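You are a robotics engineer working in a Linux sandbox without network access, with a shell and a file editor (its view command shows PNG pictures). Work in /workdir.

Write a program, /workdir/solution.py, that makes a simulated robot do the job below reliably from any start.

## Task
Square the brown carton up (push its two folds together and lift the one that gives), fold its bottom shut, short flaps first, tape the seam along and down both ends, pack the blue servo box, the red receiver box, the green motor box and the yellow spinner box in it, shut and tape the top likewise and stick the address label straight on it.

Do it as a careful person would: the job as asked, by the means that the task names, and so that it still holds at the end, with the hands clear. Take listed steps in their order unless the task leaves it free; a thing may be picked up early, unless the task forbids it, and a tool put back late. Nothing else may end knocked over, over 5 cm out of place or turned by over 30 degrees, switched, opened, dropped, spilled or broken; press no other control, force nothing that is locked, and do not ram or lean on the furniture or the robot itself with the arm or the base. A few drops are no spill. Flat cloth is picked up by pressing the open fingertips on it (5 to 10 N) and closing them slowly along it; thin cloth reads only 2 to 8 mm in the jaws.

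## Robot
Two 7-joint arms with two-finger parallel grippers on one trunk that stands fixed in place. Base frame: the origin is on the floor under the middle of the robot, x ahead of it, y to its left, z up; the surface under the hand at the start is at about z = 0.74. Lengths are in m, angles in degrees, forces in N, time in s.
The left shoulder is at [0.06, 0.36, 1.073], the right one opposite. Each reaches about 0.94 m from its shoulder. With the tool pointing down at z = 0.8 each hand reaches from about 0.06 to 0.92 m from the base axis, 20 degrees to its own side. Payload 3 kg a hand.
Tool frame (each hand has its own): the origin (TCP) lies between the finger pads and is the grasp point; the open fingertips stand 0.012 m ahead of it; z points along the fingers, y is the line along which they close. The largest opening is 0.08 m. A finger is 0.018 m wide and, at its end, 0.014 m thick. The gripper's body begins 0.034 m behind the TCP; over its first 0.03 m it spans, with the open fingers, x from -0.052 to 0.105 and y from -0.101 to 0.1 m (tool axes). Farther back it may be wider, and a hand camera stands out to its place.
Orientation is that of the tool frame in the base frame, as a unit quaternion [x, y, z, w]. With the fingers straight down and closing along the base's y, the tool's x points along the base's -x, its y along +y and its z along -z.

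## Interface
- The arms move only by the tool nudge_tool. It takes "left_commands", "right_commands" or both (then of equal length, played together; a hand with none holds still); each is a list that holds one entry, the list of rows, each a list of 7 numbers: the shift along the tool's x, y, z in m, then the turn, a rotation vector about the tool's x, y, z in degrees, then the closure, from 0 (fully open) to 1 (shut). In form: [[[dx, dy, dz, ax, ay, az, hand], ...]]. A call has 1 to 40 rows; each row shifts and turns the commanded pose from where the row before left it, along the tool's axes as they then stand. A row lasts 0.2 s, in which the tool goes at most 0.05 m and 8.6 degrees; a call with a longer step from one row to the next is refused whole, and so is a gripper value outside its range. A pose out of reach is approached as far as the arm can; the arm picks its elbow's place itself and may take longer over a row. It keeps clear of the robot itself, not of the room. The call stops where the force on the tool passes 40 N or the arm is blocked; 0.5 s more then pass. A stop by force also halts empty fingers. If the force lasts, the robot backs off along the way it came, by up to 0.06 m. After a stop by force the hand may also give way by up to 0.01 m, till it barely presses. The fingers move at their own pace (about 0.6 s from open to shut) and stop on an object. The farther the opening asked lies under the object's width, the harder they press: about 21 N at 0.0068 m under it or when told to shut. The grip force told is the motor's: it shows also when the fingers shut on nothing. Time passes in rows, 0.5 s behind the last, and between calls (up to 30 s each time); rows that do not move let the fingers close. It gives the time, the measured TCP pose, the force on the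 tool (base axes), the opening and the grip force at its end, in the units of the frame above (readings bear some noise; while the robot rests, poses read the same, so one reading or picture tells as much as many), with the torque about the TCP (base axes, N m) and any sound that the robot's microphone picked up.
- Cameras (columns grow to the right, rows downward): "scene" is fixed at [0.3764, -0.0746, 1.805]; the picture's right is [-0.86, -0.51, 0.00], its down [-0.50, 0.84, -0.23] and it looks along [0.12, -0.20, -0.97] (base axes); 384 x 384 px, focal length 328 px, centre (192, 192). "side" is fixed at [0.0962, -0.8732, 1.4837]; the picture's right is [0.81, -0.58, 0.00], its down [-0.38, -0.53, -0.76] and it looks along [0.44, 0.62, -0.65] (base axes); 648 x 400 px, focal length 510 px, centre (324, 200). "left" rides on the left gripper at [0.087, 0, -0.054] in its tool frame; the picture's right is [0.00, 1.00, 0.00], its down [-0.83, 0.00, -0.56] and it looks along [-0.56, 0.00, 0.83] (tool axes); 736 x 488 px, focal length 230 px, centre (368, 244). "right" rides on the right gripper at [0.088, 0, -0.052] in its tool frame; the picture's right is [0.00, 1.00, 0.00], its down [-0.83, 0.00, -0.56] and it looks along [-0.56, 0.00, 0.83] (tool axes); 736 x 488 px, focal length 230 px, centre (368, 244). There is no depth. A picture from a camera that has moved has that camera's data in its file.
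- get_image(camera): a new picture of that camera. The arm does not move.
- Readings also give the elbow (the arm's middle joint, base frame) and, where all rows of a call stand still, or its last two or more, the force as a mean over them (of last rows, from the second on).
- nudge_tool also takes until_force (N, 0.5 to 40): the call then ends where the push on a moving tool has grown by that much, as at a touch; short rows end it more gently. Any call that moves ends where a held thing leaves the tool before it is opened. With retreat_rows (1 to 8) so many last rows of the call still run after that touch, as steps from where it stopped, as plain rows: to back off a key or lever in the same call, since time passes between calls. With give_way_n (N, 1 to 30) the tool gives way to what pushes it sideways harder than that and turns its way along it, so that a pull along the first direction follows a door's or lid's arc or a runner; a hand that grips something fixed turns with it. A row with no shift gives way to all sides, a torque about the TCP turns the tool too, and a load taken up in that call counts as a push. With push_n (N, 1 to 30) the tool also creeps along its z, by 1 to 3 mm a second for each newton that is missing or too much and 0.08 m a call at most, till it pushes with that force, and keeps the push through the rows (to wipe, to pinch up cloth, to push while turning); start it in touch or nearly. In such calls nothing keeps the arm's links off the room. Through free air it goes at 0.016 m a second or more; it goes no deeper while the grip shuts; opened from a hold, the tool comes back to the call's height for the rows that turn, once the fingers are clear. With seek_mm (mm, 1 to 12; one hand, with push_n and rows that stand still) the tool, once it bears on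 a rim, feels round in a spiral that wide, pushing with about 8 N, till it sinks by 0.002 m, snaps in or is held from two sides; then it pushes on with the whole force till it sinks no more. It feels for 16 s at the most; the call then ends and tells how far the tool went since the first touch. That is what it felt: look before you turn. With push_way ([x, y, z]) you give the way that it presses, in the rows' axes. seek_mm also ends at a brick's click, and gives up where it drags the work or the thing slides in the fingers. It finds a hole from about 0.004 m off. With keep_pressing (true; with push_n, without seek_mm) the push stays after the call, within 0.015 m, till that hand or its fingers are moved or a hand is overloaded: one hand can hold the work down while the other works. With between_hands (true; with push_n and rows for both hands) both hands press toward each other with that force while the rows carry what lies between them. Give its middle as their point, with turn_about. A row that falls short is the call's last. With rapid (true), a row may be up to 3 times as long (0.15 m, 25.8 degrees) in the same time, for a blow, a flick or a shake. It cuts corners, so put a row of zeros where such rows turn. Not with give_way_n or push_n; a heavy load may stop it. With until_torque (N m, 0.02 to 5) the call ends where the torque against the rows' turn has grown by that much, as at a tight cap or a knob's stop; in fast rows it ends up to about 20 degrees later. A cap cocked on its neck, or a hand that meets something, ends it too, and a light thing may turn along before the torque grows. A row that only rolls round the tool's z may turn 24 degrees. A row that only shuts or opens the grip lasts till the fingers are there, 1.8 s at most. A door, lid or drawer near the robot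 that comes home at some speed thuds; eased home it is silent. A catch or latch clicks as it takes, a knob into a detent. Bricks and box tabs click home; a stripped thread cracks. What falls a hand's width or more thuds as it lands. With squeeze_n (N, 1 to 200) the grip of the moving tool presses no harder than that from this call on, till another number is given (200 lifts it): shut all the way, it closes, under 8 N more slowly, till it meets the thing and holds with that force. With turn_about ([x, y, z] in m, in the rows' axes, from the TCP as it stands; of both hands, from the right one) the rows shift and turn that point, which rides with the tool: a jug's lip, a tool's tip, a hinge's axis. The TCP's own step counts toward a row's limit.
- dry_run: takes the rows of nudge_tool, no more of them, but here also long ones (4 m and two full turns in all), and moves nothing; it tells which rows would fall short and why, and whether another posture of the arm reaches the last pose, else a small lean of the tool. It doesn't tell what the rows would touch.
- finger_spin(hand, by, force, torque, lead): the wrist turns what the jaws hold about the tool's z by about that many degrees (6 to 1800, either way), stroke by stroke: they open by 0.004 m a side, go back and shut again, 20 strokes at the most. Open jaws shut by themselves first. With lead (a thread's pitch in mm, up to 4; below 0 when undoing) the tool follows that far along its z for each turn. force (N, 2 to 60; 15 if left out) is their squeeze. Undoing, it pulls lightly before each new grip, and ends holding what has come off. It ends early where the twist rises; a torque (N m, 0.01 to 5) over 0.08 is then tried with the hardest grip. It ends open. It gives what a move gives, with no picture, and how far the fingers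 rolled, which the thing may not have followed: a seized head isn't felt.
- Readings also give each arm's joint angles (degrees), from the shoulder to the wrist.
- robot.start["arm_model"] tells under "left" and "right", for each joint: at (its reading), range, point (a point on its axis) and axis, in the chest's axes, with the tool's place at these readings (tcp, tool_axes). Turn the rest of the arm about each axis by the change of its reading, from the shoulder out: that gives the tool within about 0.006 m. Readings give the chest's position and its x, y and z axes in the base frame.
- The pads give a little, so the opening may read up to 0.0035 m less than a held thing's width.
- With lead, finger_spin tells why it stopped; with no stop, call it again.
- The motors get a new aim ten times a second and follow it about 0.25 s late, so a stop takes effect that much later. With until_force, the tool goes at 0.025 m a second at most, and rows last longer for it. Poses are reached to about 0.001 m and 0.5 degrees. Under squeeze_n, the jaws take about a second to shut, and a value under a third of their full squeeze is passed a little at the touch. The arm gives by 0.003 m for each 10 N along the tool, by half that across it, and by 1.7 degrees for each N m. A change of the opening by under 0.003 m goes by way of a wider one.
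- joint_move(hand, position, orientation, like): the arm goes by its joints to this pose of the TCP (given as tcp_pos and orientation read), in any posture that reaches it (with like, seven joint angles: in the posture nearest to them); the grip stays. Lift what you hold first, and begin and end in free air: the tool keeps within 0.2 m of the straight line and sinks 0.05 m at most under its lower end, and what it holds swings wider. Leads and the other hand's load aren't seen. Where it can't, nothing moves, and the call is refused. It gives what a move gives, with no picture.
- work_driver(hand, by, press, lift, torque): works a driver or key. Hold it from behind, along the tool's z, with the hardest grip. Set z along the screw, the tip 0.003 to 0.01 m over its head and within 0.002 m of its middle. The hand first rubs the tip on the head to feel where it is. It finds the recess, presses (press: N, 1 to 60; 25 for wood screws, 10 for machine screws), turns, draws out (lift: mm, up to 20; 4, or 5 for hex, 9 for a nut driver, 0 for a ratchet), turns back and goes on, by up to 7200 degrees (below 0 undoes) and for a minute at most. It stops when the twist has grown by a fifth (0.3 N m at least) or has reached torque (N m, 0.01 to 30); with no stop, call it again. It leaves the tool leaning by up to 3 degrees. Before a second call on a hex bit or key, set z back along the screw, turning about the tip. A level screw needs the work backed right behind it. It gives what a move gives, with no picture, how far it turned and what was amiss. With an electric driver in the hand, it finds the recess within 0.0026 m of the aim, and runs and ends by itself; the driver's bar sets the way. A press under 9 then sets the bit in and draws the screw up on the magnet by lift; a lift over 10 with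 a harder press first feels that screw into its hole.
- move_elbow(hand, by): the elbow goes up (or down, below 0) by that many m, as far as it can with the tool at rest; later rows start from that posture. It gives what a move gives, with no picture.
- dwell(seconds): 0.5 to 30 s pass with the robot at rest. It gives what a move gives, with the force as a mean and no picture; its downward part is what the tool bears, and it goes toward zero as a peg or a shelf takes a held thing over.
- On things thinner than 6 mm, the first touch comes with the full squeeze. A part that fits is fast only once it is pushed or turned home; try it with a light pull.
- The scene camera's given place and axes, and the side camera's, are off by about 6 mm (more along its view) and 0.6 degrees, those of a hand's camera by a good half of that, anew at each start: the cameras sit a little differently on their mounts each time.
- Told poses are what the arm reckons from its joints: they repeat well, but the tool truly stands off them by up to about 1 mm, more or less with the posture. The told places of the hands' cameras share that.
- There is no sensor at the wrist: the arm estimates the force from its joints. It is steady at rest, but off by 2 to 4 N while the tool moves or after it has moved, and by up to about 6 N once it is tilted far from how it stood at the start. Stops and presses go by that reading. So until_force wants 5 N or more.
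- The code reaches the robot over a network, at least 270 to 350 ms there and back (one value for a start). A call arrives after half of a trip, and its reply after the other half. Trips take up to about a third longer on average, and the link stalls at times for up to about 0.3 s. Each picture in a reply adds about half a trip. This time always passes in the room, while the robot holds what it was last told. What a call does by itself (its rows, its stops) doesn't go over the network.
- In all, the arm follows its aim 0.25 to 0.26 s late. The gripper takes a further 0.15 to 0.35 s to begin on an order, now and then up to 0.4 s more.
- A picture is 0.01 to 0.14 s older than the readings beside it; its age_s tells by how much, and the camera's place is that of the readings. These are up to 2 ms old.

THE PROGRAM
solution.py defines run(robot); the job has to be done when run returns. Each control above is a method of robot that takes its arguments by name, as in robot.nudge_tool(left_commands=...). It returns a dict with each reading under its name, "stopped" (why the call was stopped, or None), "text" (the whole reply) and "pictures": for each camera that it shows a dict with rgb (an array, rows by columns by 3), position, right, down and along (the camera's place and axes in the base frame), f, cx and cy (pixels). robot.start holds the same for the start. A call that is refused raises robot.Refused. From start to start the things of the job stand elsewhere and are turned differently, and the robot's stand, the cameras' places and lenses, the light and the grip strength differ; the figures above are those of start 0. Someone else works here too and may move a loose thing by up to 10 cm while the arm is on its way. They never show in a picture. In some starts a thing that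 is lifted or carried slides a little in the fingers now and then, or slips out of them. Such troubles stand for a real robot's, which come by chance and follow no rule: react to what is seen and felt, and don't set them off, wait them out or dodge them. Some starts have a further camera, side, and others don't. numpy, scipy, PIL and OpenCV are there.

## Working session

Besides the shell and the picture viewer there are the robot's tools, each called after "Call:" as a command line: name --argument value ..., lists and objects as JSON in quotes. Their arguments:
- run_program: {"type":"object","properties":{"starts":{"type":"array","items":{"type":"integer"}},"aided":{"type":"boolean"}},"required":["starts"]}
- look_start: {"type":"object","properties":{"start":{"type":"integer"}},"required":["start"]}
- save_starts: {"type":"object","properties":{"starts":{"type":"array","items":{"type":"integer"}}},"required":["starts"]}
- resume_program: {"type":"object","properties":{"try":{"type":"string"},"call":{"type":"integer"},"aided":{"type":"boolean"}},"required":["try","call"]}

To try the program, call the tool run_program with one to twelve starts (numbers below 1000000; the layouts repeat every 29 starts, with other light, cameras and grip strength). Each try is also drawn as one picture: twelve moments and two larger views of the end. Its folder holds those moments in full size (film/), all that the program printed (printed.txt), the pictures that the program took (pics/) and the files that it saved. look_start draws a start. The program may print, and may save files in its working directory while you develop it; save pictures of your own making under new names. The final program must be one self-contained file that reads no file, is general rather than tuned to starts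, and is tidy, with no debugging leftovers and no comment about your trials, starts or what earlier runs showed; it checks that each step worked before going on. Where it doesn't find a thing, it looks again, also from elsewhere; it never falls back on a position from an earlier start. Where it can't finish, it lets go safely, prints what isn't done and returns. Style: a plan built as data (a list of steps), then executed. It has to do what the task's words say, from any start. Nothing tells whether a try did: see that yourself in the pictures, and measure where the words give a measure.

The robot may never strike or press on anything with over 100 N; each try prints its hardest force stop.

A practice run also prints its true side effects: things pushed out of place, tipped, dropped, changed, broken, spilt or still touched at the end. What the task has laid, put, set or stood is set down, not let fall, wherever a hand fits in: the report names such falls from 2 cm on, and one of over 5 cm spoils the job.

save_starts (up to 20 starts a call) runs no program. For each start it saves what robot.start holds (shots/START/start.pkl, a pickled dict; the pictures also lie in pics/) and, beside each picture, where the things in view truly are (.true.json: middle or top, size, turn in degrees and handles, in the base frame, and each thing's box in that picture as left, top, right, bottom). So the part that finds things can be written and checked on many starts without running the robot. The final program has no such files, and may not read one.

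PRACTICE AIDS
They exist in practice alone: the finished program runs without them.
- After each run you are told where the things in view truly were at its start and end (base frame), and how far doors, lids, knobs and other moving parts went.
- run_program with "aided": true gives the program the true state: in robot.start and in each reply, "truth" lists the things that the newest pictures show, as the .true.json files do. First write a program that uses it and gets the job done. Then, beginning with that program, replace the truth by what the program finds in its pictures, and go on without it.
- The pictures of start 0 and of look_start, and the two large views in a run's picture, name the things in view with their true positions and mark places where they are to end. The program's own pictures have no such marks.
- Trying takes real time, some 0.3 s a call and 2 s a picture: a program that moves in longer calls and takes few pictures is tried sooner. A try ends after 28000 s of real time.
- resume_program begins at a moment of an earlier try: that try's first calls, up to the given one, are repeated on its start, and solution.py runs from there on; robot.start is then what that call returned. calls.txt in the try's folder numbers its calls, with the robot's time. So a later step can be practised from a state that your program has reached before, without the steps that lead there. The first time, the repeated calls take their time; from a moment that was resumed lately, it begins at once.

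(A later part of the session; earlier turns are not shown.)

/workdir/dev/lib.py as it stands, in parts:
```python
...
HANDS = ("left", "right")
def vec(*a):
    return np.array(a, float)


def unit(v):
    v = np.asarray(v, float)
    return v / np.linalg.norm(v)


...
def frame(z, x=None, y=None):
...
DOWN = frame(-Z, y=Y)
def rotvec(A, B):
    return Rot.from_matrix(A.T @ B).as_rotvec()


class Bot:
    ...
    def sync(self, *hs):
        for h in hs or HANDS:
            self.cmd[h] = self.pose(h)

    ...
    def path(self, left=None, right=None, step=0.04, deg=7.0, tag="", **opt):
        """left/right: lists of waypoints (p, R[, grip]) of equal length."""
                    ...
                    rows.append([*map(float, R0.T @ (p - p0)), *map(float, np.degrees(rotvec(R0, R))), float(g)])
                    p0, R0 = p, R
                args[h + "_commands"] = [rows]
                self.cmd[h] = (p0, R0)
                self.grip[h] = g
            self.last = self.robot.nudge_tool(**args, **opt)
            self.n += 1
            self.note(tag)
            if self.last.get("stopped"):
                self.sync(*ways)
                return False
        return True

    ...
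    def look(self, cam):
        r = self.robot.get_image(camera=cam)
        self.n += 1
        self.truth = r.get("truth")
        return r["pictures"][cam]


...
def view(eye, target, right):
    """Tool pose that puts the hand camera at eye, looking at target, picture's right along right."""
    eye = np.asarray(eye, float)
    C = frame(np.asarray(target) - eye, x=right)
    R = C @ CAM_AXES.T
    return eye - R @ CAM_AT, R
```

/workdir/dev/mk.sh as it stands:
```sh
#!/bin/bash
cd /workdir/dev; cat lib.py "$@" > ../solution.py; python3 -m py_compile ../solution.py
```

Call:
run_program --starts '[10]' --aided true

```text
start 10: the program ran to its end; ended at 19 s after 12 calls; force stops 0; side effects: none; picture: runs/003_start10/film.png
truly, at the start (base frame, m): brown carton middle [0.538, -0.269, 0.742], turned -90.0 degrees; blue servo box middle [0.733, -0.023, 0.754], turned -156.0 degrees; brown carton inside top [0.494, -0.269, 0.818], turned -90.0 degrees; red receiver box middle [0.469, -0.076, 0.752], turned -161.0 degrees; green motor box middle [0.393, -0.022, 0.76], turned -1.0 degrees; yellow spinner box middle [0.595, -0.012, 0.758], turned 171.0 degrees; address label middle [0.743, -0.144, 0.815], turned -90.0 degrees; brown carton back bottom flap middle [0.449, -0.419, 0.751], turned to 0.0 degrees (shut 90.0, open 0.0); brown carton back wall middle [0.538, -0.419, 0.751], turned to 178.0 degrees (shut 90.0, open 0.0); brown carton back top flap middle [0.627, -0.419, 0.751], turned to 0.0 degrees (shut 90.0, open 0.0); grey sock middle [0.705, 0.126, 0.771], its own corners (two of the hem, then the upper outer ends) [[0.659, 0.146, 0.743], [0.695, 0.106, 0.754], [0.713, 0.134, 0.741], [0.73, 0.181, 0.742]], the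 middle of its top edge [0.713, 0.139, 0.83], 22% lying open; red tape gun middle [0.582, -0.66, 0.769], turned 10.0 degrees; grey sock middle [0.561, 0.13, 0.769], its own corners (two of the hem, then the upper outer ends) [[0.535, 0.095, 0.745], [0.59, 0.147, 0.749], [0.548, 0.166, 0.75], [0.593, 0.171, 0.75]], the middle of its top edge [0.559, 0.091, 0.775], 21% lying open; brown carton front bottom flap middle [0.449, -0.269, 0.742], turned to 0.0 degrees (shut 90.0, open 0.0); brown carton left bottom flap middle [0.453, -0.239, 0.748], turned to 0.0 degrees (shut 90.0, open 0.0); brown carton left wall middle [0.538, -0.239, 0.748], turned to 2.0 degrees (shut 90.0, open 0.0)
truly, at the end (base frame, m): brown carton middle [0.538, -0.269, 0.742], turned -90.0 degrees; blue servo box middle [0.733, -0.023, 0.754], turned -156.0 degrees; brown carton inside top [0.494, -0.269, 0.818], turned -90.0 degrees; red receiver box middle [0.469, -0.076, 0.752], turned -161.0 degrees; green motor box middle [0.393, -0.022, 0.76], turned -1.0 degrees; yellow spinner box middle [0.595, -0.012, 0.758], turned 171.0 degrees; address label middle [0.743, -0.144, 0.815], turned -90.0 degrees; yellow polishing cloth middle [0.383, 0.151, 0.763], its own corners [[0.462, 0.175, 0.743], [0.442, 0.101, 0.75], [0.401, 0.096, 0.741], [0.357, 0.234, 0.742]], 22% lying open; brown carton back bottom flap middle [0.449, -0.419, 0.751], turned to 0.0 degrees (shut 90.0, open 0.0); grey sock middle [0.561, 0.13, 0.769], its own corners (two of the hem, then the upper outer ends) [[0.535, 0.095, 0.745], [0.59, 0.147, 0.749], [0.548, 0.166, 0.75], [0.593, 0.171, 0.75]], the middle of its top edge [0.559, 0.091, 0.775], 21% lying open; brown carton back wall middle [0.538, -0.419, 0.751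], turned to 178.0 degrees (shut 90.0, open 0.0); red terry cloth middle [0.627, 0.304, 0.76], its own corners [[0.617, 0.329, 0.743], [0.731, 0.328, 0.743], [0.74, 0.3, 0.743], [0.544, 0.37, 0.743]], 26% lying open; brown carton back top flap middle [0.627, -0.419, 0.751], turned to 0.0 degrees (shut 90.0, open 0.0); brown carton front bottom flap middle [0.449, -0.269, 0.742], turned to 0.0 degrees (shut 90.0, open 0.0); brown carton left bottom flap middle [0.453, -0.239, 0.748], turned to 0.0 degrees (shut 90.0, open 0.0); brown carton left wall middle [0.538, -0.239, 0.748], turned to 2.0 degrees (shut 90.0, open 0.0)
truly, parts that move: brown carton back bottom flap turns from 90 (shut) to 0 (open) degrees: 0 at the start, 0 to 0 on the way, 0 at the end; brown carton back wall turns from 90 (shut) to 0 (open) degrees: 178 at the start, 178 to 178 on the way, 178 at the end; brown carton back top flap turns from 90 (shut) to 0 (open) degrees: 0 at the start, 0 to 0 on the way, 0 at the end; brown carton front bottom flap turns from 90 (shut) to 0 (open) degrees: 0 at the start, 0 to 0 on the way, 0 at the end; brown carton left bottom flap turns from 90 (shut) to 0 (open) degrees: 0 at the start, 0 to 0 on the way, 0 at the end; brown carton left wall turns from 90 (shut) to 0 (open) degrees: 2 at the start, 2 to 2 on the way, 2 at the end; brown carton left top flap turns from 90 (shut) to 0 (open) degrees: 0 at the start, 0 to 0 on the way, 0 at the end; brown carton front top flap turns from 90 (shut) to 0 (open) degrees: 0 at the start, 0 to 0 on the way, 0 at the end
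2d F[-0.5, -0.3, -0.3] w80.0 | R [0.5648, -0.5985, 0.9391] e[-37.4, 61.5, 27.2] 8.9d F[0.3, 0.9, -0.6] w80.0
clock: 2.0
left_tcp_pos: [0.6897, -0.0699, 1.0069]
left_orientation: [-0.001, 0.997, 0.001, -0.08]
left_contact_force: [-0.5, -0.3, -0.3]
left_ft_torque: [0.1, 0.05, 0.17]
left_width: 0.08
left_grasp_force: 0.1
left_joint angles: [31.6, 66.2, 5.7, 21.7, -0.1, 99.9, 34.3]
left_elbow: [0.33, 0.1841, 1.126]
left hand out of reach, approached as far as the arm can: row 4 (row 4: the arm is stretched; short by 0.021 m and 2.0 degrees)
right_tcp_pos: [0.5648, -0.5985, 0.9391]
right_orientation: [-0.002, 0.987, 0.0, -0.162]
right_contact_force: [0.3, 0.9, -0.6]
right_ft_torque: [-0.12, -0.02, 0.21]
right_width: 0.08
right_grasp_force: 0.1
right_joint angles: [-19.6, 19.9, -3.8, 109.5, -6.5, 67.8, -20.1]
right_elbow: [0.2332, -0.4268, 1.342]
left joints allow a turn about the tool's z of: [250.0, -80.0]
right joints allow a turn about the tool's z of: [180.0, -200.0]
chest position: [-0.0, -0.0001, 1.0729]
chest axes: [[1.0, 0.0, 0.0], [0.0, 1.0, 0.0], [0.0, 0.0, 1.0]]
dict_keys([])
dict_keys(['stopped', 'text', 'clock', 'left_tcp_pos', 'left_orientation', 'left_contact_force', 'left_ft_torque', 'left_width', 'left_grasp_force', 'left_joint angles', 'left_elbow', 'left hand out of reach, approached as far as the arm can', 'right_tcp_pos', 'right_orientation', 'right_contact_force', 'right_ft_torque', 'right_width', 'right_grasp_force', 'right_joint angles', 'right_elbow', "left joints allow a turn about the tool's z of", "right joints allow a turn about the tool's z of", 'chest position', 'chest axes', 'truth', 'pictures'])
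[4]  t=5.5 | L [0.6306, -0.0693, 0.9355] e[-29.6, 74.7, 26.4] 7.1d F[-1.9, 2.1, 0.6] w80.0 | R [0.5483, -0.5991, 0.9125] e[-32.2, 60.9, 25.8] 9.1d F[0.8, 0.3, 0.8] w80.0
[7]  t=9.9 | L [0.4538, 0.2237, 1.0554] e[-46.2, 73.7, 5.4] 7.1d F[-1.5, -0.1, -0.2] w80.0 | R [0.5738, -0.5073, 0.9213] e[-33.7, 60.9, 29.4] 9.4d F[-1.5, -0.4, -0.5] w80.0
[9]  t=13.8 | L [0.454, 0.224, 1.0551] e[-46.0, 74.0, 5.1] 7.0d F[-2.1, 1.3, 0.1] w80.0 | R [0.442, -0.4383, 1.0604] e[-58.0, 61.7, 10.4] 9.2d F[1.3, 0.1, -0.8] w80.0
[10]  t=16.1 | L [0.4537, 0.224, 1.0554] e[-46.3, 74.0, 5.4] 7.0d F[-1.5, 0.9, 0.3] w80.0 | R [0.7019, -0.389, 1.0812] e[-58.5, 61.0, 51.2] 8.9d F[-0.5, -0.1, 0.4] w80.0
[12]  t=18.9 | L [0.4542, 0.2241, 1.0551] e[-45.8, 74.1, 5.1] 7.0d F[-1.2, 1.1, 0.6] w80.0 | R [0.4428, -0.4383, 1.0595] e[-57.2, 61.7, 9.5] 9.6d F[1.1, 1.1, 0.0] w80.0
```

```bash
cd /workdir/runs/003_start10; ls . pics film; cat calls.txt | head -20; head -3 printed.txt
```

```text
.:
calls.txt
film
film.png
pics
printed.txt
solution.py

film:
00_0s.png
01_0s.png
02_5s.png
03_5s.png
04_5s.png
05_14s.png
06_14s.png
07_19s.png
08_19s.png
09_19s.png
10_19s.png
11_19s.png

pics:
000_left.json
000_left.png
000_right.json
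000_right.png
000_scene.json
000_scene.png
000_side.json
000_side.png
002_right.json
002_right.png
003_left.json
003_left.png
006_right.json
006_right.png
007_left.json
007_left.png
009_right.json
009_right.png
013_right.json
013_right.png
1 2.0 s nudge_tool
2 2.3 s get_image
3 2.9 s get_image
4 5.5 s nudge_tool
5 5.8 s get_image
6 6.3 s get_image
7 9.9 s nudge_tool
8 10.3 s get_image
9 13.8 s nudge_tool
10 16.1 s nudge_tool
11 16.4 s get_image
12 18.9 s nudge_tool
[1]  t=2.0 | L [0.6897, -0.0699, 1.0069] e[-38.5, 74.1, 33.2] 7.2d F[-0.5, -0.3, -0.3] w80.0 | R [0.5648, -0.5985, 0.9391] e[-37.4, 61.5, 27.2] 8.9d F[0.3, 0.9, -0.6] w80.0
clock: 2.0
left_tcp_pos: [0.6897, -0.0699, 1.0069]
```

View /workdir/runs/003_start10/pics/006_right.png

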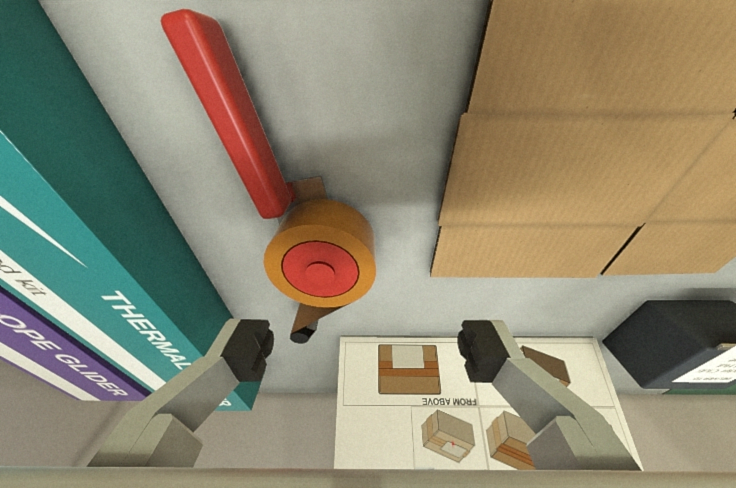

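View /workdir/runs/003_start10/pics/009_right.png

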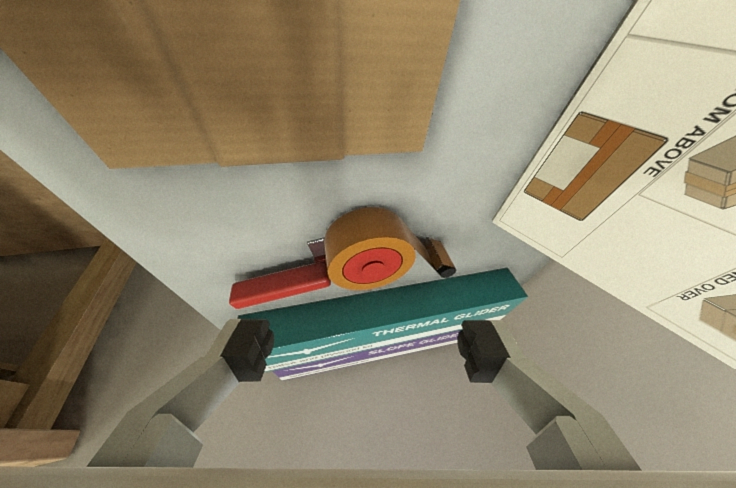

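View /workdir/runs/003_start10/pics/007_left.png

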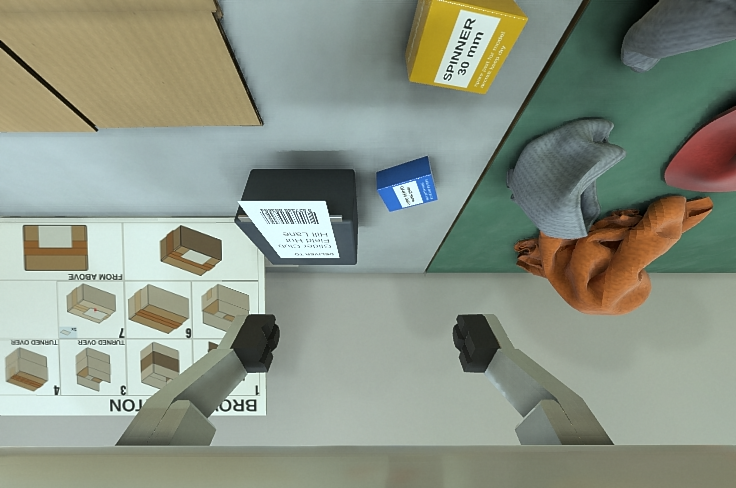

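View /workdir/runs/003_start10/pics/013_right.png

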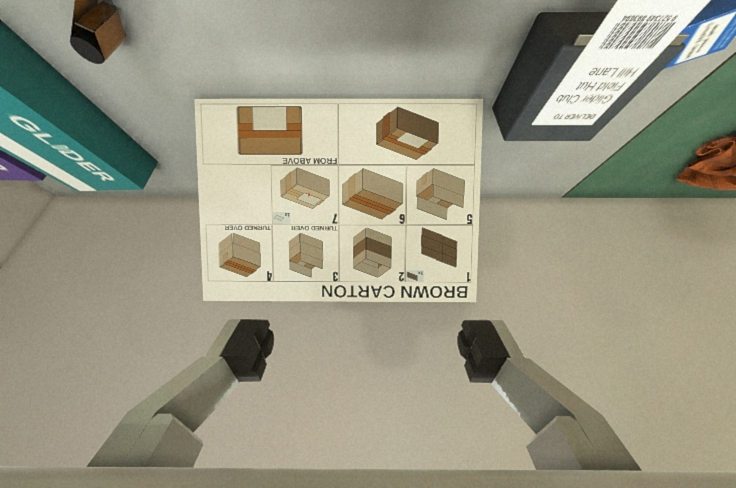

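```bash
cd /workdir/dev; python3 - <<'E'
s=open('lib.py').read()
s=s.replace('''            if self.last.get("stopped"):
                self.sync(*ways)
                return False''','''            short = [l for l in self.last["text"].split("\\n") if "out of reach" in l]
            if short:
                print("   SHORT", short)
            if self.last.get("stopped") or short:
                self.sync(*ways)
                return False''')
s+='''
class Arm:
    """Kinematics of one arm, from the model that the robot gives."""

    def __init__(self, start, hand):
        m = start["arm_model"][hand]
        chest = np.array(start["chest axes"], float).T
        origin = np.array(start["chest position"], float)
        self.at = np.radians(m["at"])
        self.low, self.high = np.radians(m["range"]).T
        self.points = np.array(m["point"]) @ chest.T + origin
        self.axes = np.array([unit(chest @ a) for a in m["axis"]])
        self.tcp = chest @ m["tcp"] + origin
        self.tool = Rot.from_matrix(chest @ np.array(m["tool_axes"]).T).as_matrix()
        self.cross = [np.cross(np.eye(3), a) for a in self.axes]

    def forward(self, q):
        R, t = np.eye(3), np.zeros(3)
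        points, axes = np.empty((7, 3)), np.empty((7, 3))
        for i, d in enumerate(q - self.at):
            points[i], axes[i] = R @ self.points[i] + t, R @ self.axes[i]
            K = self.cross[i]
            S = np.eye(3) + math.sin(d) * K + (1 - math.cos(d)) * K @ K
            t = t + R @ (self.points[i] - S @ self.points[i])
            R = R @ S
        return R @ self.tcp + t, R @ self.tool, points, axes

    def solve(self, p, R, q, rounds=60, margin=0.03):
        q = np.array(q, float)
        for _ in range(rounds):
            tp, tR, points, axes = self.forward(q)
            e = np.concatenate([p - tp, 0.3 * (tR @ rotvec(tR, R))])
            if np.linalg.norm(e) < 3e-4:
                break
            J = np.vstack([np.cross(axes, tp - points).T, 0.3 * axes.T])
            free = np.ones(7)
            for _ in range(3):
                Jf = J * free
                dq = Jf.T @ np.linalg.solve(Jf @ Jf.T + 1e-4 * np.eye(6), e)
                stuck = ((q <= self.low + margin + 1e-9) & (dq < 0)) | ((q >= self.high - margin - 1e-9) & (dq > 0))
                if not stuck.any():
                    break
                free[stuck] = 0
            q = np.clip(q + dq * min(1, 0.3 / (np.abs(dq).max() + 1e-9)), self.low + margin, self.high - margin)
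        return q, float(np.linalg.norm(e))

'''
open('lib.py','w').write(s)
E
cat > /tmp/t.py <<'E'
import sys; sys.path.insert(0,'/workdir/dev')
from lib import *
import pickle
st=pickle.load(open('/workdir/shots/10/start.pkl','rb'))
A={h:Arm(st,h) for h in HANDS}
p,R,_,_=A['left'].forward(np.radians([31.6, 66.2, 5.7, 21.7, -0.1, 99.9, 34.3])); print(p,Rot.from_matrix(R).as_quat())
p,R,_,_=A['right'].forward(np.radians([-19.6, 19.9, -3.8, 109.5, -6.5, 67.8, -20.1])); print(p,Rot.from_matrix(R).as_quat())
for z in [0.76,0.92,1.0]:
  for tilt in [0,30,60,90]:
    out=[]
    for r in np.arange(0.3,1.2,0.02):
        d=unit([1,-1,0]); p=vec(0.06,0.36,z)+d*r
        R=frame(-Z*math.cos(math.radians(tilt))+d*math.sin(math.radians(tilt)), y=np.cross(Z,d))
        q,e=A['left'].solve(p,R,A['left'].at,200)
        if e<1e-3 and q[3]>math.radians(21): out.append(r)
    print(z,tilt,round(min(out),2),round(max(out),2))
E
python3 /tmp/t.py
cat > e1.py <<'E'

def run(robot):
    b = Bot(robot)
    b.path(right=[view([0.64,-0.66,0.93],[0.66,-0.66,0.74],Y)])
    b.look('right')
    b.path(right=[view([0.68,-0.53,0.90],[0.70,-0.65,0.76],X)])
    b.look('right')
    b.path(right=[view([0.60,-0.52,0.86],[0.63,-0.65,0.76],X)])
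    b.look('right')
    b.path(right=[(vec(0.5,-0.5,1.0),DOWN)])
    b.path(right=[view([0.76,-0.47,0.96],[0.9,-0.47,0.86],Y)])
    b.look('right')
    b.path(right=[(vec(0.5,-0.5,1.0),DOWN)])
    b.path(left=[view([0.56,-0.144,0.88],[0.74,-0.144,0.8],Y)])
    b.look('left')
    b.path(left=[view([0.58,-0.08,0.88],[0.74,-0.144,0.8],vec(0.4,1,0))])
    b.look('left')
E
./mk.sh e1.py
```

```text
[ 0.68951754 -0.06967501  1.00596868] [-7.17588067e-04  9.96757433e-01  7.14861581e-04 -8.04586441e-02]
[ 0.56483827 -0.59858543  0.93979749] [-1.03902168e-03  9.86983105e-01 -6.40022902e-04 -1.60819346e-01]
0.76 0 0.3 0.8
0.76 30 0.52 0.86
0.76 60 0.82 0.88Traceback (most recent call last):
  File "/tmp/t.py", line 16, in <module>
    print(z,tilt,round(min(out),2),round(max(out),2))
                       ~~~^^^^^
ValueError: min() iterable argument is empty
```

Call:
run_program --starts '[10]'

```text
start 10: the program ran to its end; ended at 26 s after 14 calls; force stops 0; side effects: none; picture: runs/004_start10/film.png
truly, at the start (base frame, m): brown carton middle [0.538, -0.269, 0.742], turned -90.0 degrees; blue servo box middle [0.733, -0.023, 0.754], turned -156.0 degrees; brown carton inside top [0.494, -0.269, 0.818], turned -90.0 degrees; red receiver box middle [0.469, -0.076, 0.752], turned -161.0 degrees; green motor box middle [0.393, -0.022, 0.76], turned -1.0 degrees; yellow spinner box middle [0.595, -0.012, 0.758], turned 171.0 degrees; address label middle [0.743, -0.144, 0.815], turned -90.0 degrees; brown carton back bottom flap middle [0.449, -0.419, 0.751], turned to 0.0 degrees (shut 90.0, open 0.0); brown carton back wall middle [0.538, -0.419, 0.751], turned to 178.0 degrees (shut 90.0, open 0.0); brown carton back top flap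 middle [0.627, -0.419, 0.751], turned to 0.0 degrees (shut 90.0, open 0.0); grey sock middle [0.705, 0.126, 0.771], its own corners (two of the hem, then the upper outer ends) [[0.659, 0.146, 0.743], [0.695, 0.106, 0.754], [0.713, 0.134, 0.741], [0.73, 0.181, 0.742]], the middle of its top edge [0.713, 0.139, 0.83], 22% lying open; red tape gun middle [0.582, -0.66, 0.769], turned 10.0 degrees; grey sock middle [0.561, 0.13, 0.769], its own corners (two of the hem, then the upper outer ends) [[0.535, 0.095, 0.745], [0.59, 0.147, 0.749], [0.548, 0.166, 0.75], [0.593, 0.171, 0.75]], the middle of its top edge [0.559, 0.091, 0.775], 21% lying open; brown carton front bottom flap middle [0.449, -0.269, 0.742], turned to 0.0 degrees (shut 90.0, open 0.0); brown carton left bottom flap middle [0.453, -0.239, 0.748], turned to 0.0 degrees (shut 90.0, open 0.0); brown carton left wall middle [0.538, -0.239, 0.748], turned to 2.0 degrees (shut 90.0, open 0.0)
truly, at the end (base frame, m): brown carton middle [0.538, -0.269, 0.742], turned -90.0 degrees; blue servo box middle [0.733, -0.023, 0.754], turned -156.0 degrees; brown carton inside top [0.494, -0.269, 0.818], turned -90.0 degrees; red receiver box middle [0.469, -0.076, 0.752], turned -161.0 degrees; green motor box middle [0.393, -0.022, 0.76], turned -1.0 degrees; yellow spinner box middle [0.595, -0.012, 0.758], turned 171.0 degrees; address label middle [0.743, -0.144, 0.815], turned -90.0 degrees; label feeder middle [0.769, -0.144, 0.777], turned -90.0 degrees; brown carton left top flap middle [0.623, -0.239, 0.748], turned to 0.0 degrees (shut 90.0, open 0.0); brown carton front top flap middle [0.627, -0.269, 0.742], turned to 0.0 degrees (shut 90.0, open 0.0); brown carton left wall middle [0.538, -0.239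, 0.748], turned to 2.0 degrees (shut 90.0, open 0.0); brown carton back wall middle [0.538, -0.419, 0.751], turned to 178.0 degrees (shut 90.0, open 0.0); brown carton back bottom flap middle [0.449, -0.419, 0.751], turned to 0.0 degrees (shut 90.0, open 0.0); grey sock middle [0.705, 0.126, 0.771], its own corners (two of the hem, then the upper outer ends) [[0.659, 0.146, 0.743], [0.695, 0.106, 0.754], [0.713, 0.134, 0.741], [0.73, 0.181, 0.742]], the middle of its top edge [0.713, 0.139, 0.83], 22% lying open; brown carton left bottom flap middle [0.453, -0.239, 0.748], turned to 0.0 degrees (shut 90.0, open 0.0); brown carton back top flap middle [0.627, -0.419, 0.751], turned to 0.0 degrees (shut 90.0, open 0.0)
truly, parts that move: brown carton back bottom flap turns from 90 (shut) to 0 (open) degrees: 0 at the start, 0 to 0 on the way, 0 at the end; brown carton back wall turns from 90 (shut) to 0 (open) degrees: 178 at the start, 178 to 178 on the way, 178 at the end; brown carton back top flap turns from 90 (shut) to 0 (open) degrees: 0 at the start, 0 to 0 on the way, 0 at the end; brown carton front bottom flap turns from 90 (shut) to 0 (open) degrees: 0 at the start, 0 to 0 on the way, 0 at the end; brown carton left bottom flap turns from 90 (shut) to 0 (open) degrees: 0 at the start, 0 to 0 on the way, 0 at the end; brown carton left wall turns from 90 (shut) to 0 (open) degrees: 2 at the start, 2 to 2 on the way, 2 at the end; brown carton right top flap turns from 90 (shut) to 0 (open) degrees: -0 at the start, -0 to -0 on the way, -0 at the end; brown carton right wall turns from 90 (shut) to 0 (open) degrees: 2 at the start, 2 to 2 on the way, 2 at the end
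[1]  t=2.6 | L [0.6413, 0.0276, 1.053] e[0.2, -0.1, 0.0] 0.0d F[1.2, -1.2, -0.9] w80.0 | R [0.6912, -0.6598, 0.8413] e[-0.1, 0.2, -0.1] 0.1d F[0.9, 1.3, -0.2] w80.0
[3]  t=6.8 | L [0.6411, 0.0275, 1.0531] e[0.0, -0.2, 0.1] 0.0d F[0.1, 0.2, -0.8] w80.0 | R [0.6901, -0.6219, 0.8567] e[0.0, 0.3, 0.1] 0.1d F[0.2, 0.4, -1.2] w80.0
[5]  t=8.6 | L [0.6412, 0.0275, 1.0529] e[0.1, -0.2, -0.1] 0.0d F[-0.5, 1.2, -0.2] w80.0 | R [0.6164, -0.6188, 0.837] e[-0.4, -0.4, -0.0] 0.3d F[1.1, 0.3, 0.3] w80.0
[7]  t=12.6 | L [0.6413, 0.0276, 1.0525] e[0.2, -0.1, -0.5] 0.1d F[0.3, 0.5, -1.1] w80.0 | R [0.5001, -0.4996, 1.0001] e[0.1, 0.4, 0.1] 0.2d F[0.9, 1.4, -1.5] w80.0
[8]  t=15.7 | L [0.6413, 0.0278, 1.0531] e[0.2, 0.1, 0.1] 0.1d F[-1.1, 0.6, 0.2] w80.0 | R [0.8604, -0.4706, 0.9389] e[0.1, -0.6, -0.7] 0.3d F[0.5, 0.9, 0.5] w80.0
[10]  t=19.1 | L [0.6415, 0.0277, 1.0524] e[0.4, 0.0, -0.6] 0.2d F[-0.3, 1.0, 0.2] w80.0 | R [0.4999, -0.4993, 0.9992] e[-0.1, 0.7, -0.8] 0.4d F[1.2, 2.3, 0.3] w80.0
[11]  t=22.1 | L [0.6633, -0.1433, 0.88] e[0.9, 0.7, -0.2] 0.3d F[-2.9, 1.0, -0.8] w80.0 | R [0.4997, -0.4997, 1.0] e[-0.3, 0.3, 0.0] 0.3d F[-0.6, 0.2, 0.1] w80.0
[13]  t=25.1 | L [0.6751, -0.1181, 0.8787] e[0.0, -0.1, 0.2] 0.3d F[-1.8, 1.1, -1.2] w80.0 | R [0.4997, -0.4998, 1.0] e[-0.3, 0.2, 0.0] 0.3d F[0.9, 0.5, 0.8] w80.0
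```

```bash
cd /workdir; cat > dev/mont.py <<'E'
#!/usr/bin/env python3
"""mont.py out cols scale files... (file may be file:l,t,r,b crop)"""
import sys
from PIL import Image, ImageDraw
out,cols,sc=sys.argv[1],int(sys.argv[2]),float(sys.argv[3])
ims=[]
for f in sys.argv[4:]:
    crop=None
    if ':' in f: f,c=f.split(':'); crop=tuple(map(int,c.split(',')))
    im=Image.open(f).convert('RGB')
    if crop: im=im.crop(crop)
    im=im.resize((int(im.width*sc),int(im.height*sc)),Image.LANCZOS)
    ImageDraw.Draw(im).text((3,3),f.split('/')[-1],fill=(255,255,0))
    ims.append(im)
w=max(i.width for i in ims);h=max(i.height for i in ims)
W=Image.new('RGB',(w*cols,h*((len(ims)+cols-1)//cols)))
for k,i in enumerate(ims): W.paste(i,((k%cols)*w,(k//cols)*h))
W.save(out)
E
chmod +x dev/mont.py; cd runs/004_start10/pics; ls *.png; ../../../dev/mont.py /tmp/m.png 2 1 $(ls 0*_right.png 0*_left.png | grep -v 000_ | sort)
```

```text
000_left.png
000_right.png
000_scene.png
000_side.png
002_right.png
005_right.png
007_right.png
011_right.png
015_left.png
018_left.png
```

View /tmp/m.png

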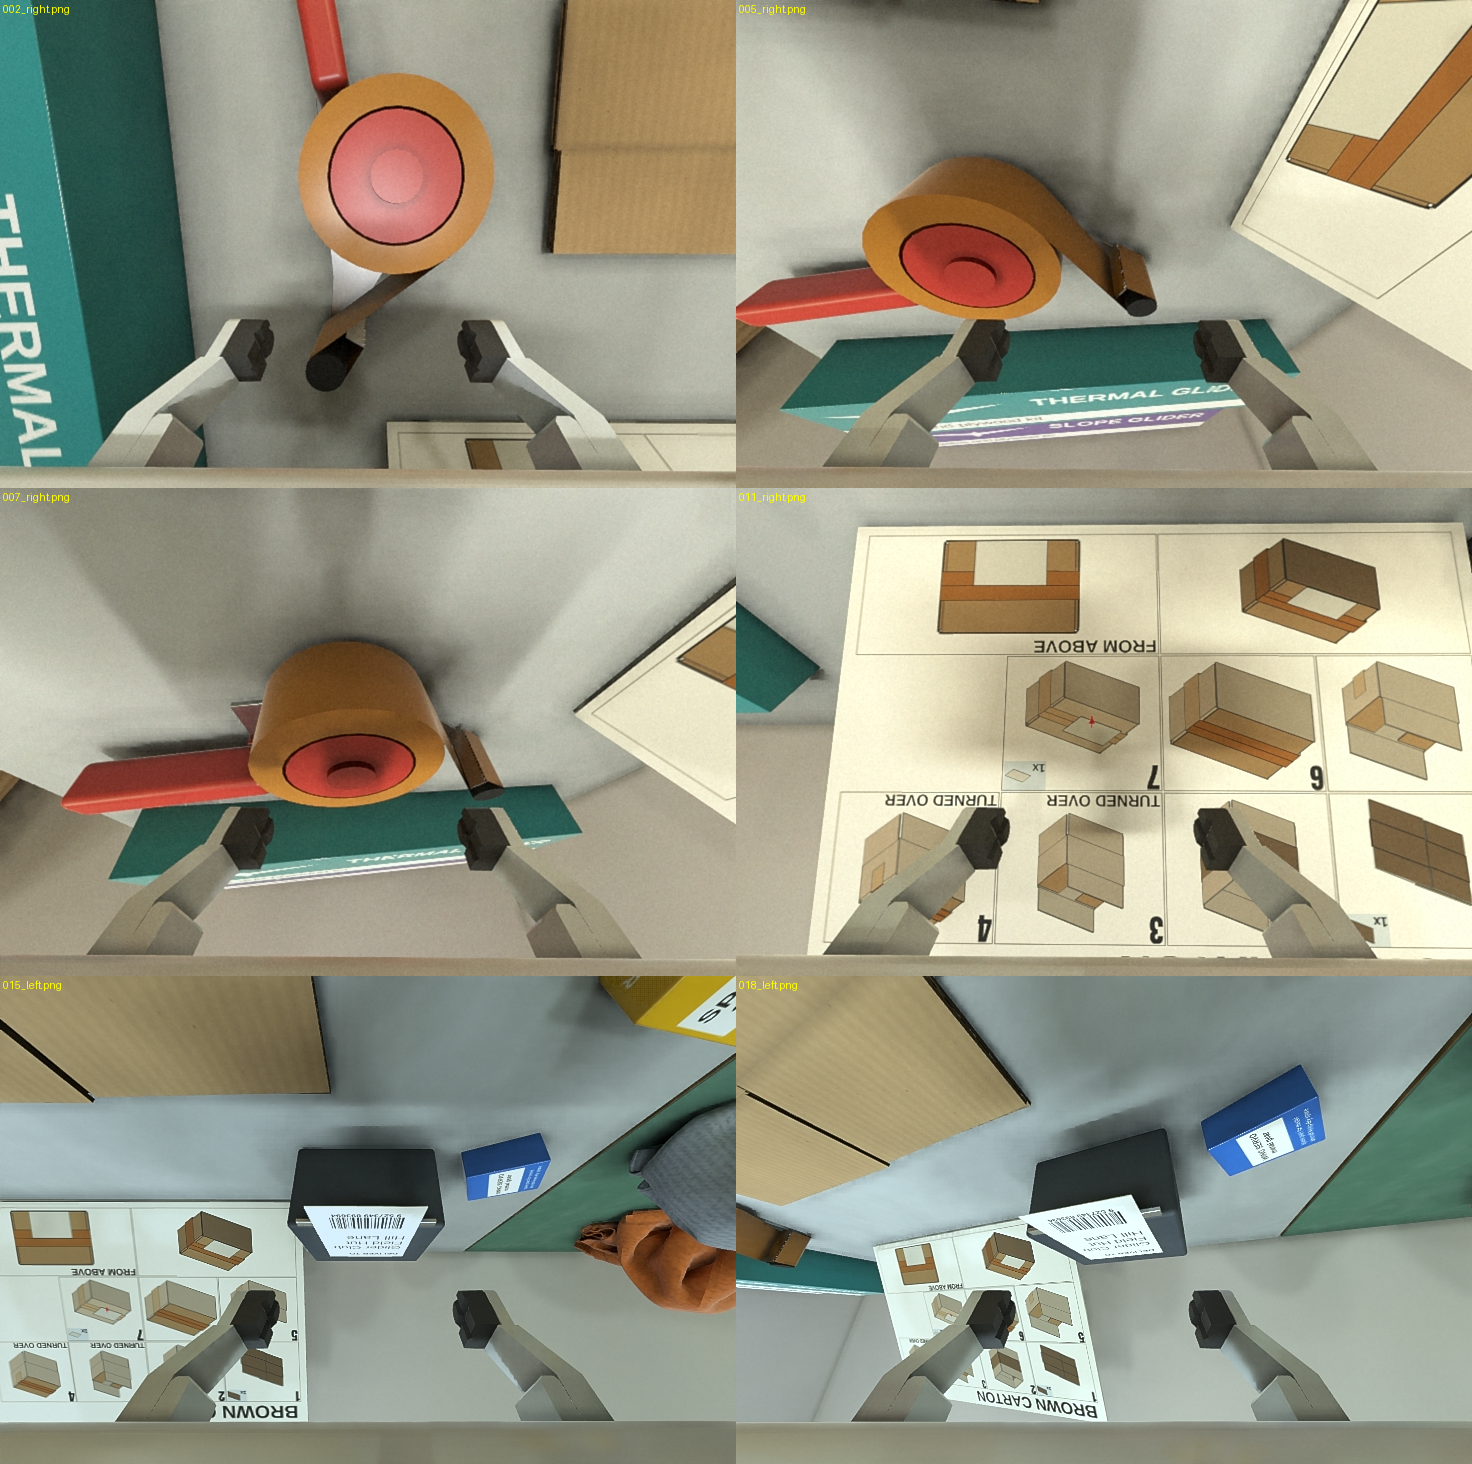

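```bash
cd /workdir/runs/004_start10/pics; ../../../dev/mont.py /tmp/m.png 3 4 002_right.png:290,250,420,400 005_right.png:330,200,460,350 007_right.png:410,190,540,340; python3 -c "
from PIL import Image
im=Image.open('011_right.png').rotate(180).crop((0,40,660,460)).resize((1320,840),Image.LANCZOS); im.save('/tmp/m2.png')"
```

```text
(no output)
```

View /tmp/m.png

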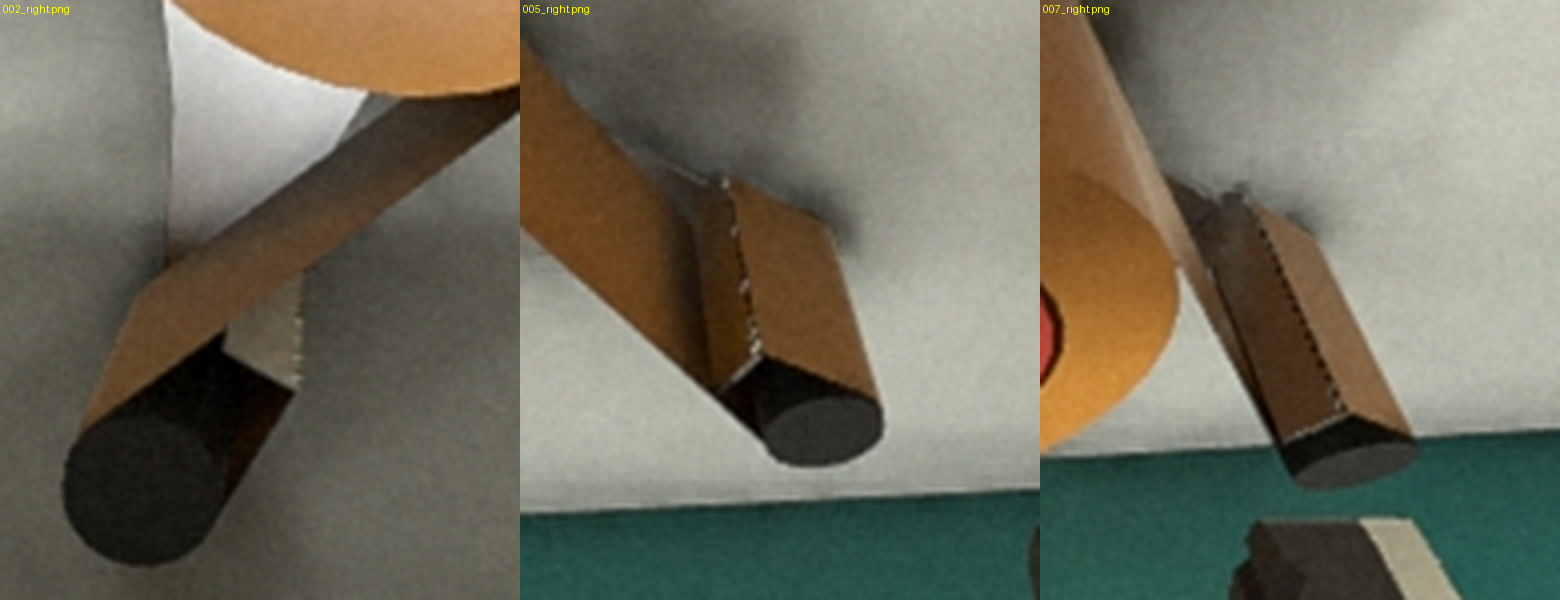

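View /tmp/m2.png

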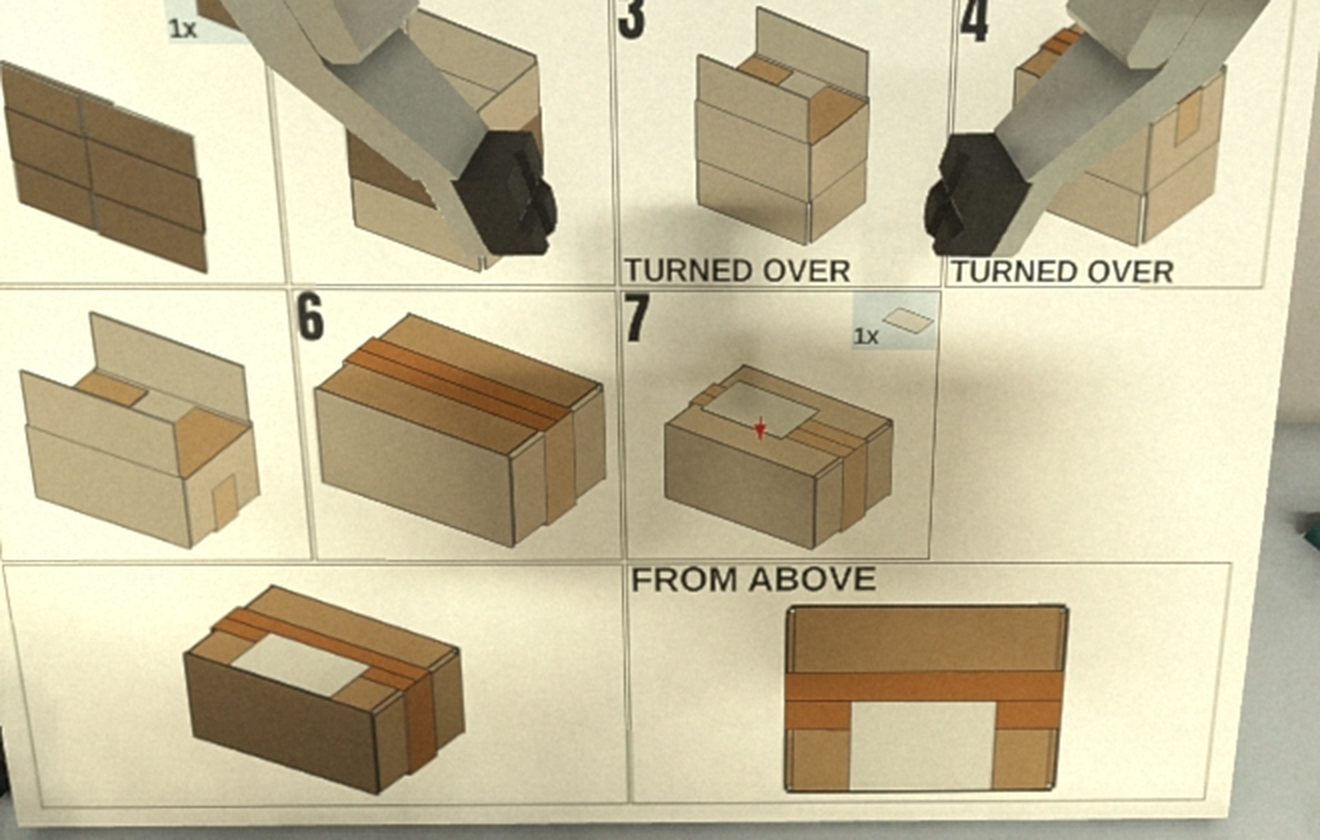

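```bash
cd /workdir/dev; cat >> lib.py <<'E'

def tell(b, tag="", truth=None):
    T = truth if truth is not None else b.last.get("truth")
    if not T:
        return
    if isinstance(T, dict):
        T = T.get("things", list(T.values()))
    s = "   T " + tag + ": "
    for t in T:
        n = t["name"]
        if n == "brown carton":
            s += f"C{t['centre']} y{t['yaw']:.0f} t{t['tilt']} "
        elif n.startswith("brown carton") and "now" in t:
            w = n.split()[2:]
            s += "".join(x[0].upper() if i == 0 else x[0] for i, x in enumerate(w[:2])) + f"={t['now']:.0f} "
        elif "gun" in n or "tape" in n:
            s += f"{n}{t.get('centre')} y{t.get('yaw')} t{t.get('tilt')} "
    print(s)

TABLE = 0.74
E
cat > e2.py <<'E'

def run(robot):
    b = Bot(robot)
    print(type(robot.start['truth']))
    tell(b,'start')
    RL = frame(-Z, x=Y); RR = frame(-Z, x=-Y)
    pl = vec(0.538,-0.164+0.009+0.012, TABLE+0.012+0.0015); pr = vec(0.538,-0.524-0.009-0.012, TABLE+0.012+0.0015)
    b.path(left=[(pl+Z*0.12,RL,1)], right=[(pr+Z*0.12,RR,1)])
    b.path(left=[(pl+Z*0.01,RL,1),(pl,RL,1)], right=[(pr+Z*0.01,RR,1),(pr,RR,1)],step=0.02)
    for d in [0.008,0.012,0.014,0.016,0.018,0.021,0.025,0.03]:
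        ok=b.path(left=[(pl-Y*d,RL,1)], right=[(pr+Y*d,RR,1)],step=0.002,tag=f'd{d}')
        tell(b)
        if not ok: break
    b.look('left'); b.look('right'); b.look('side'); tell(b,'',b.truth)
    b.path(left=[(pl,RL,1)], right=[(pr,RR,1)],step=0.005)
    tell(b)
E
./mk.sh e2.py
```

```text
(no output)
```

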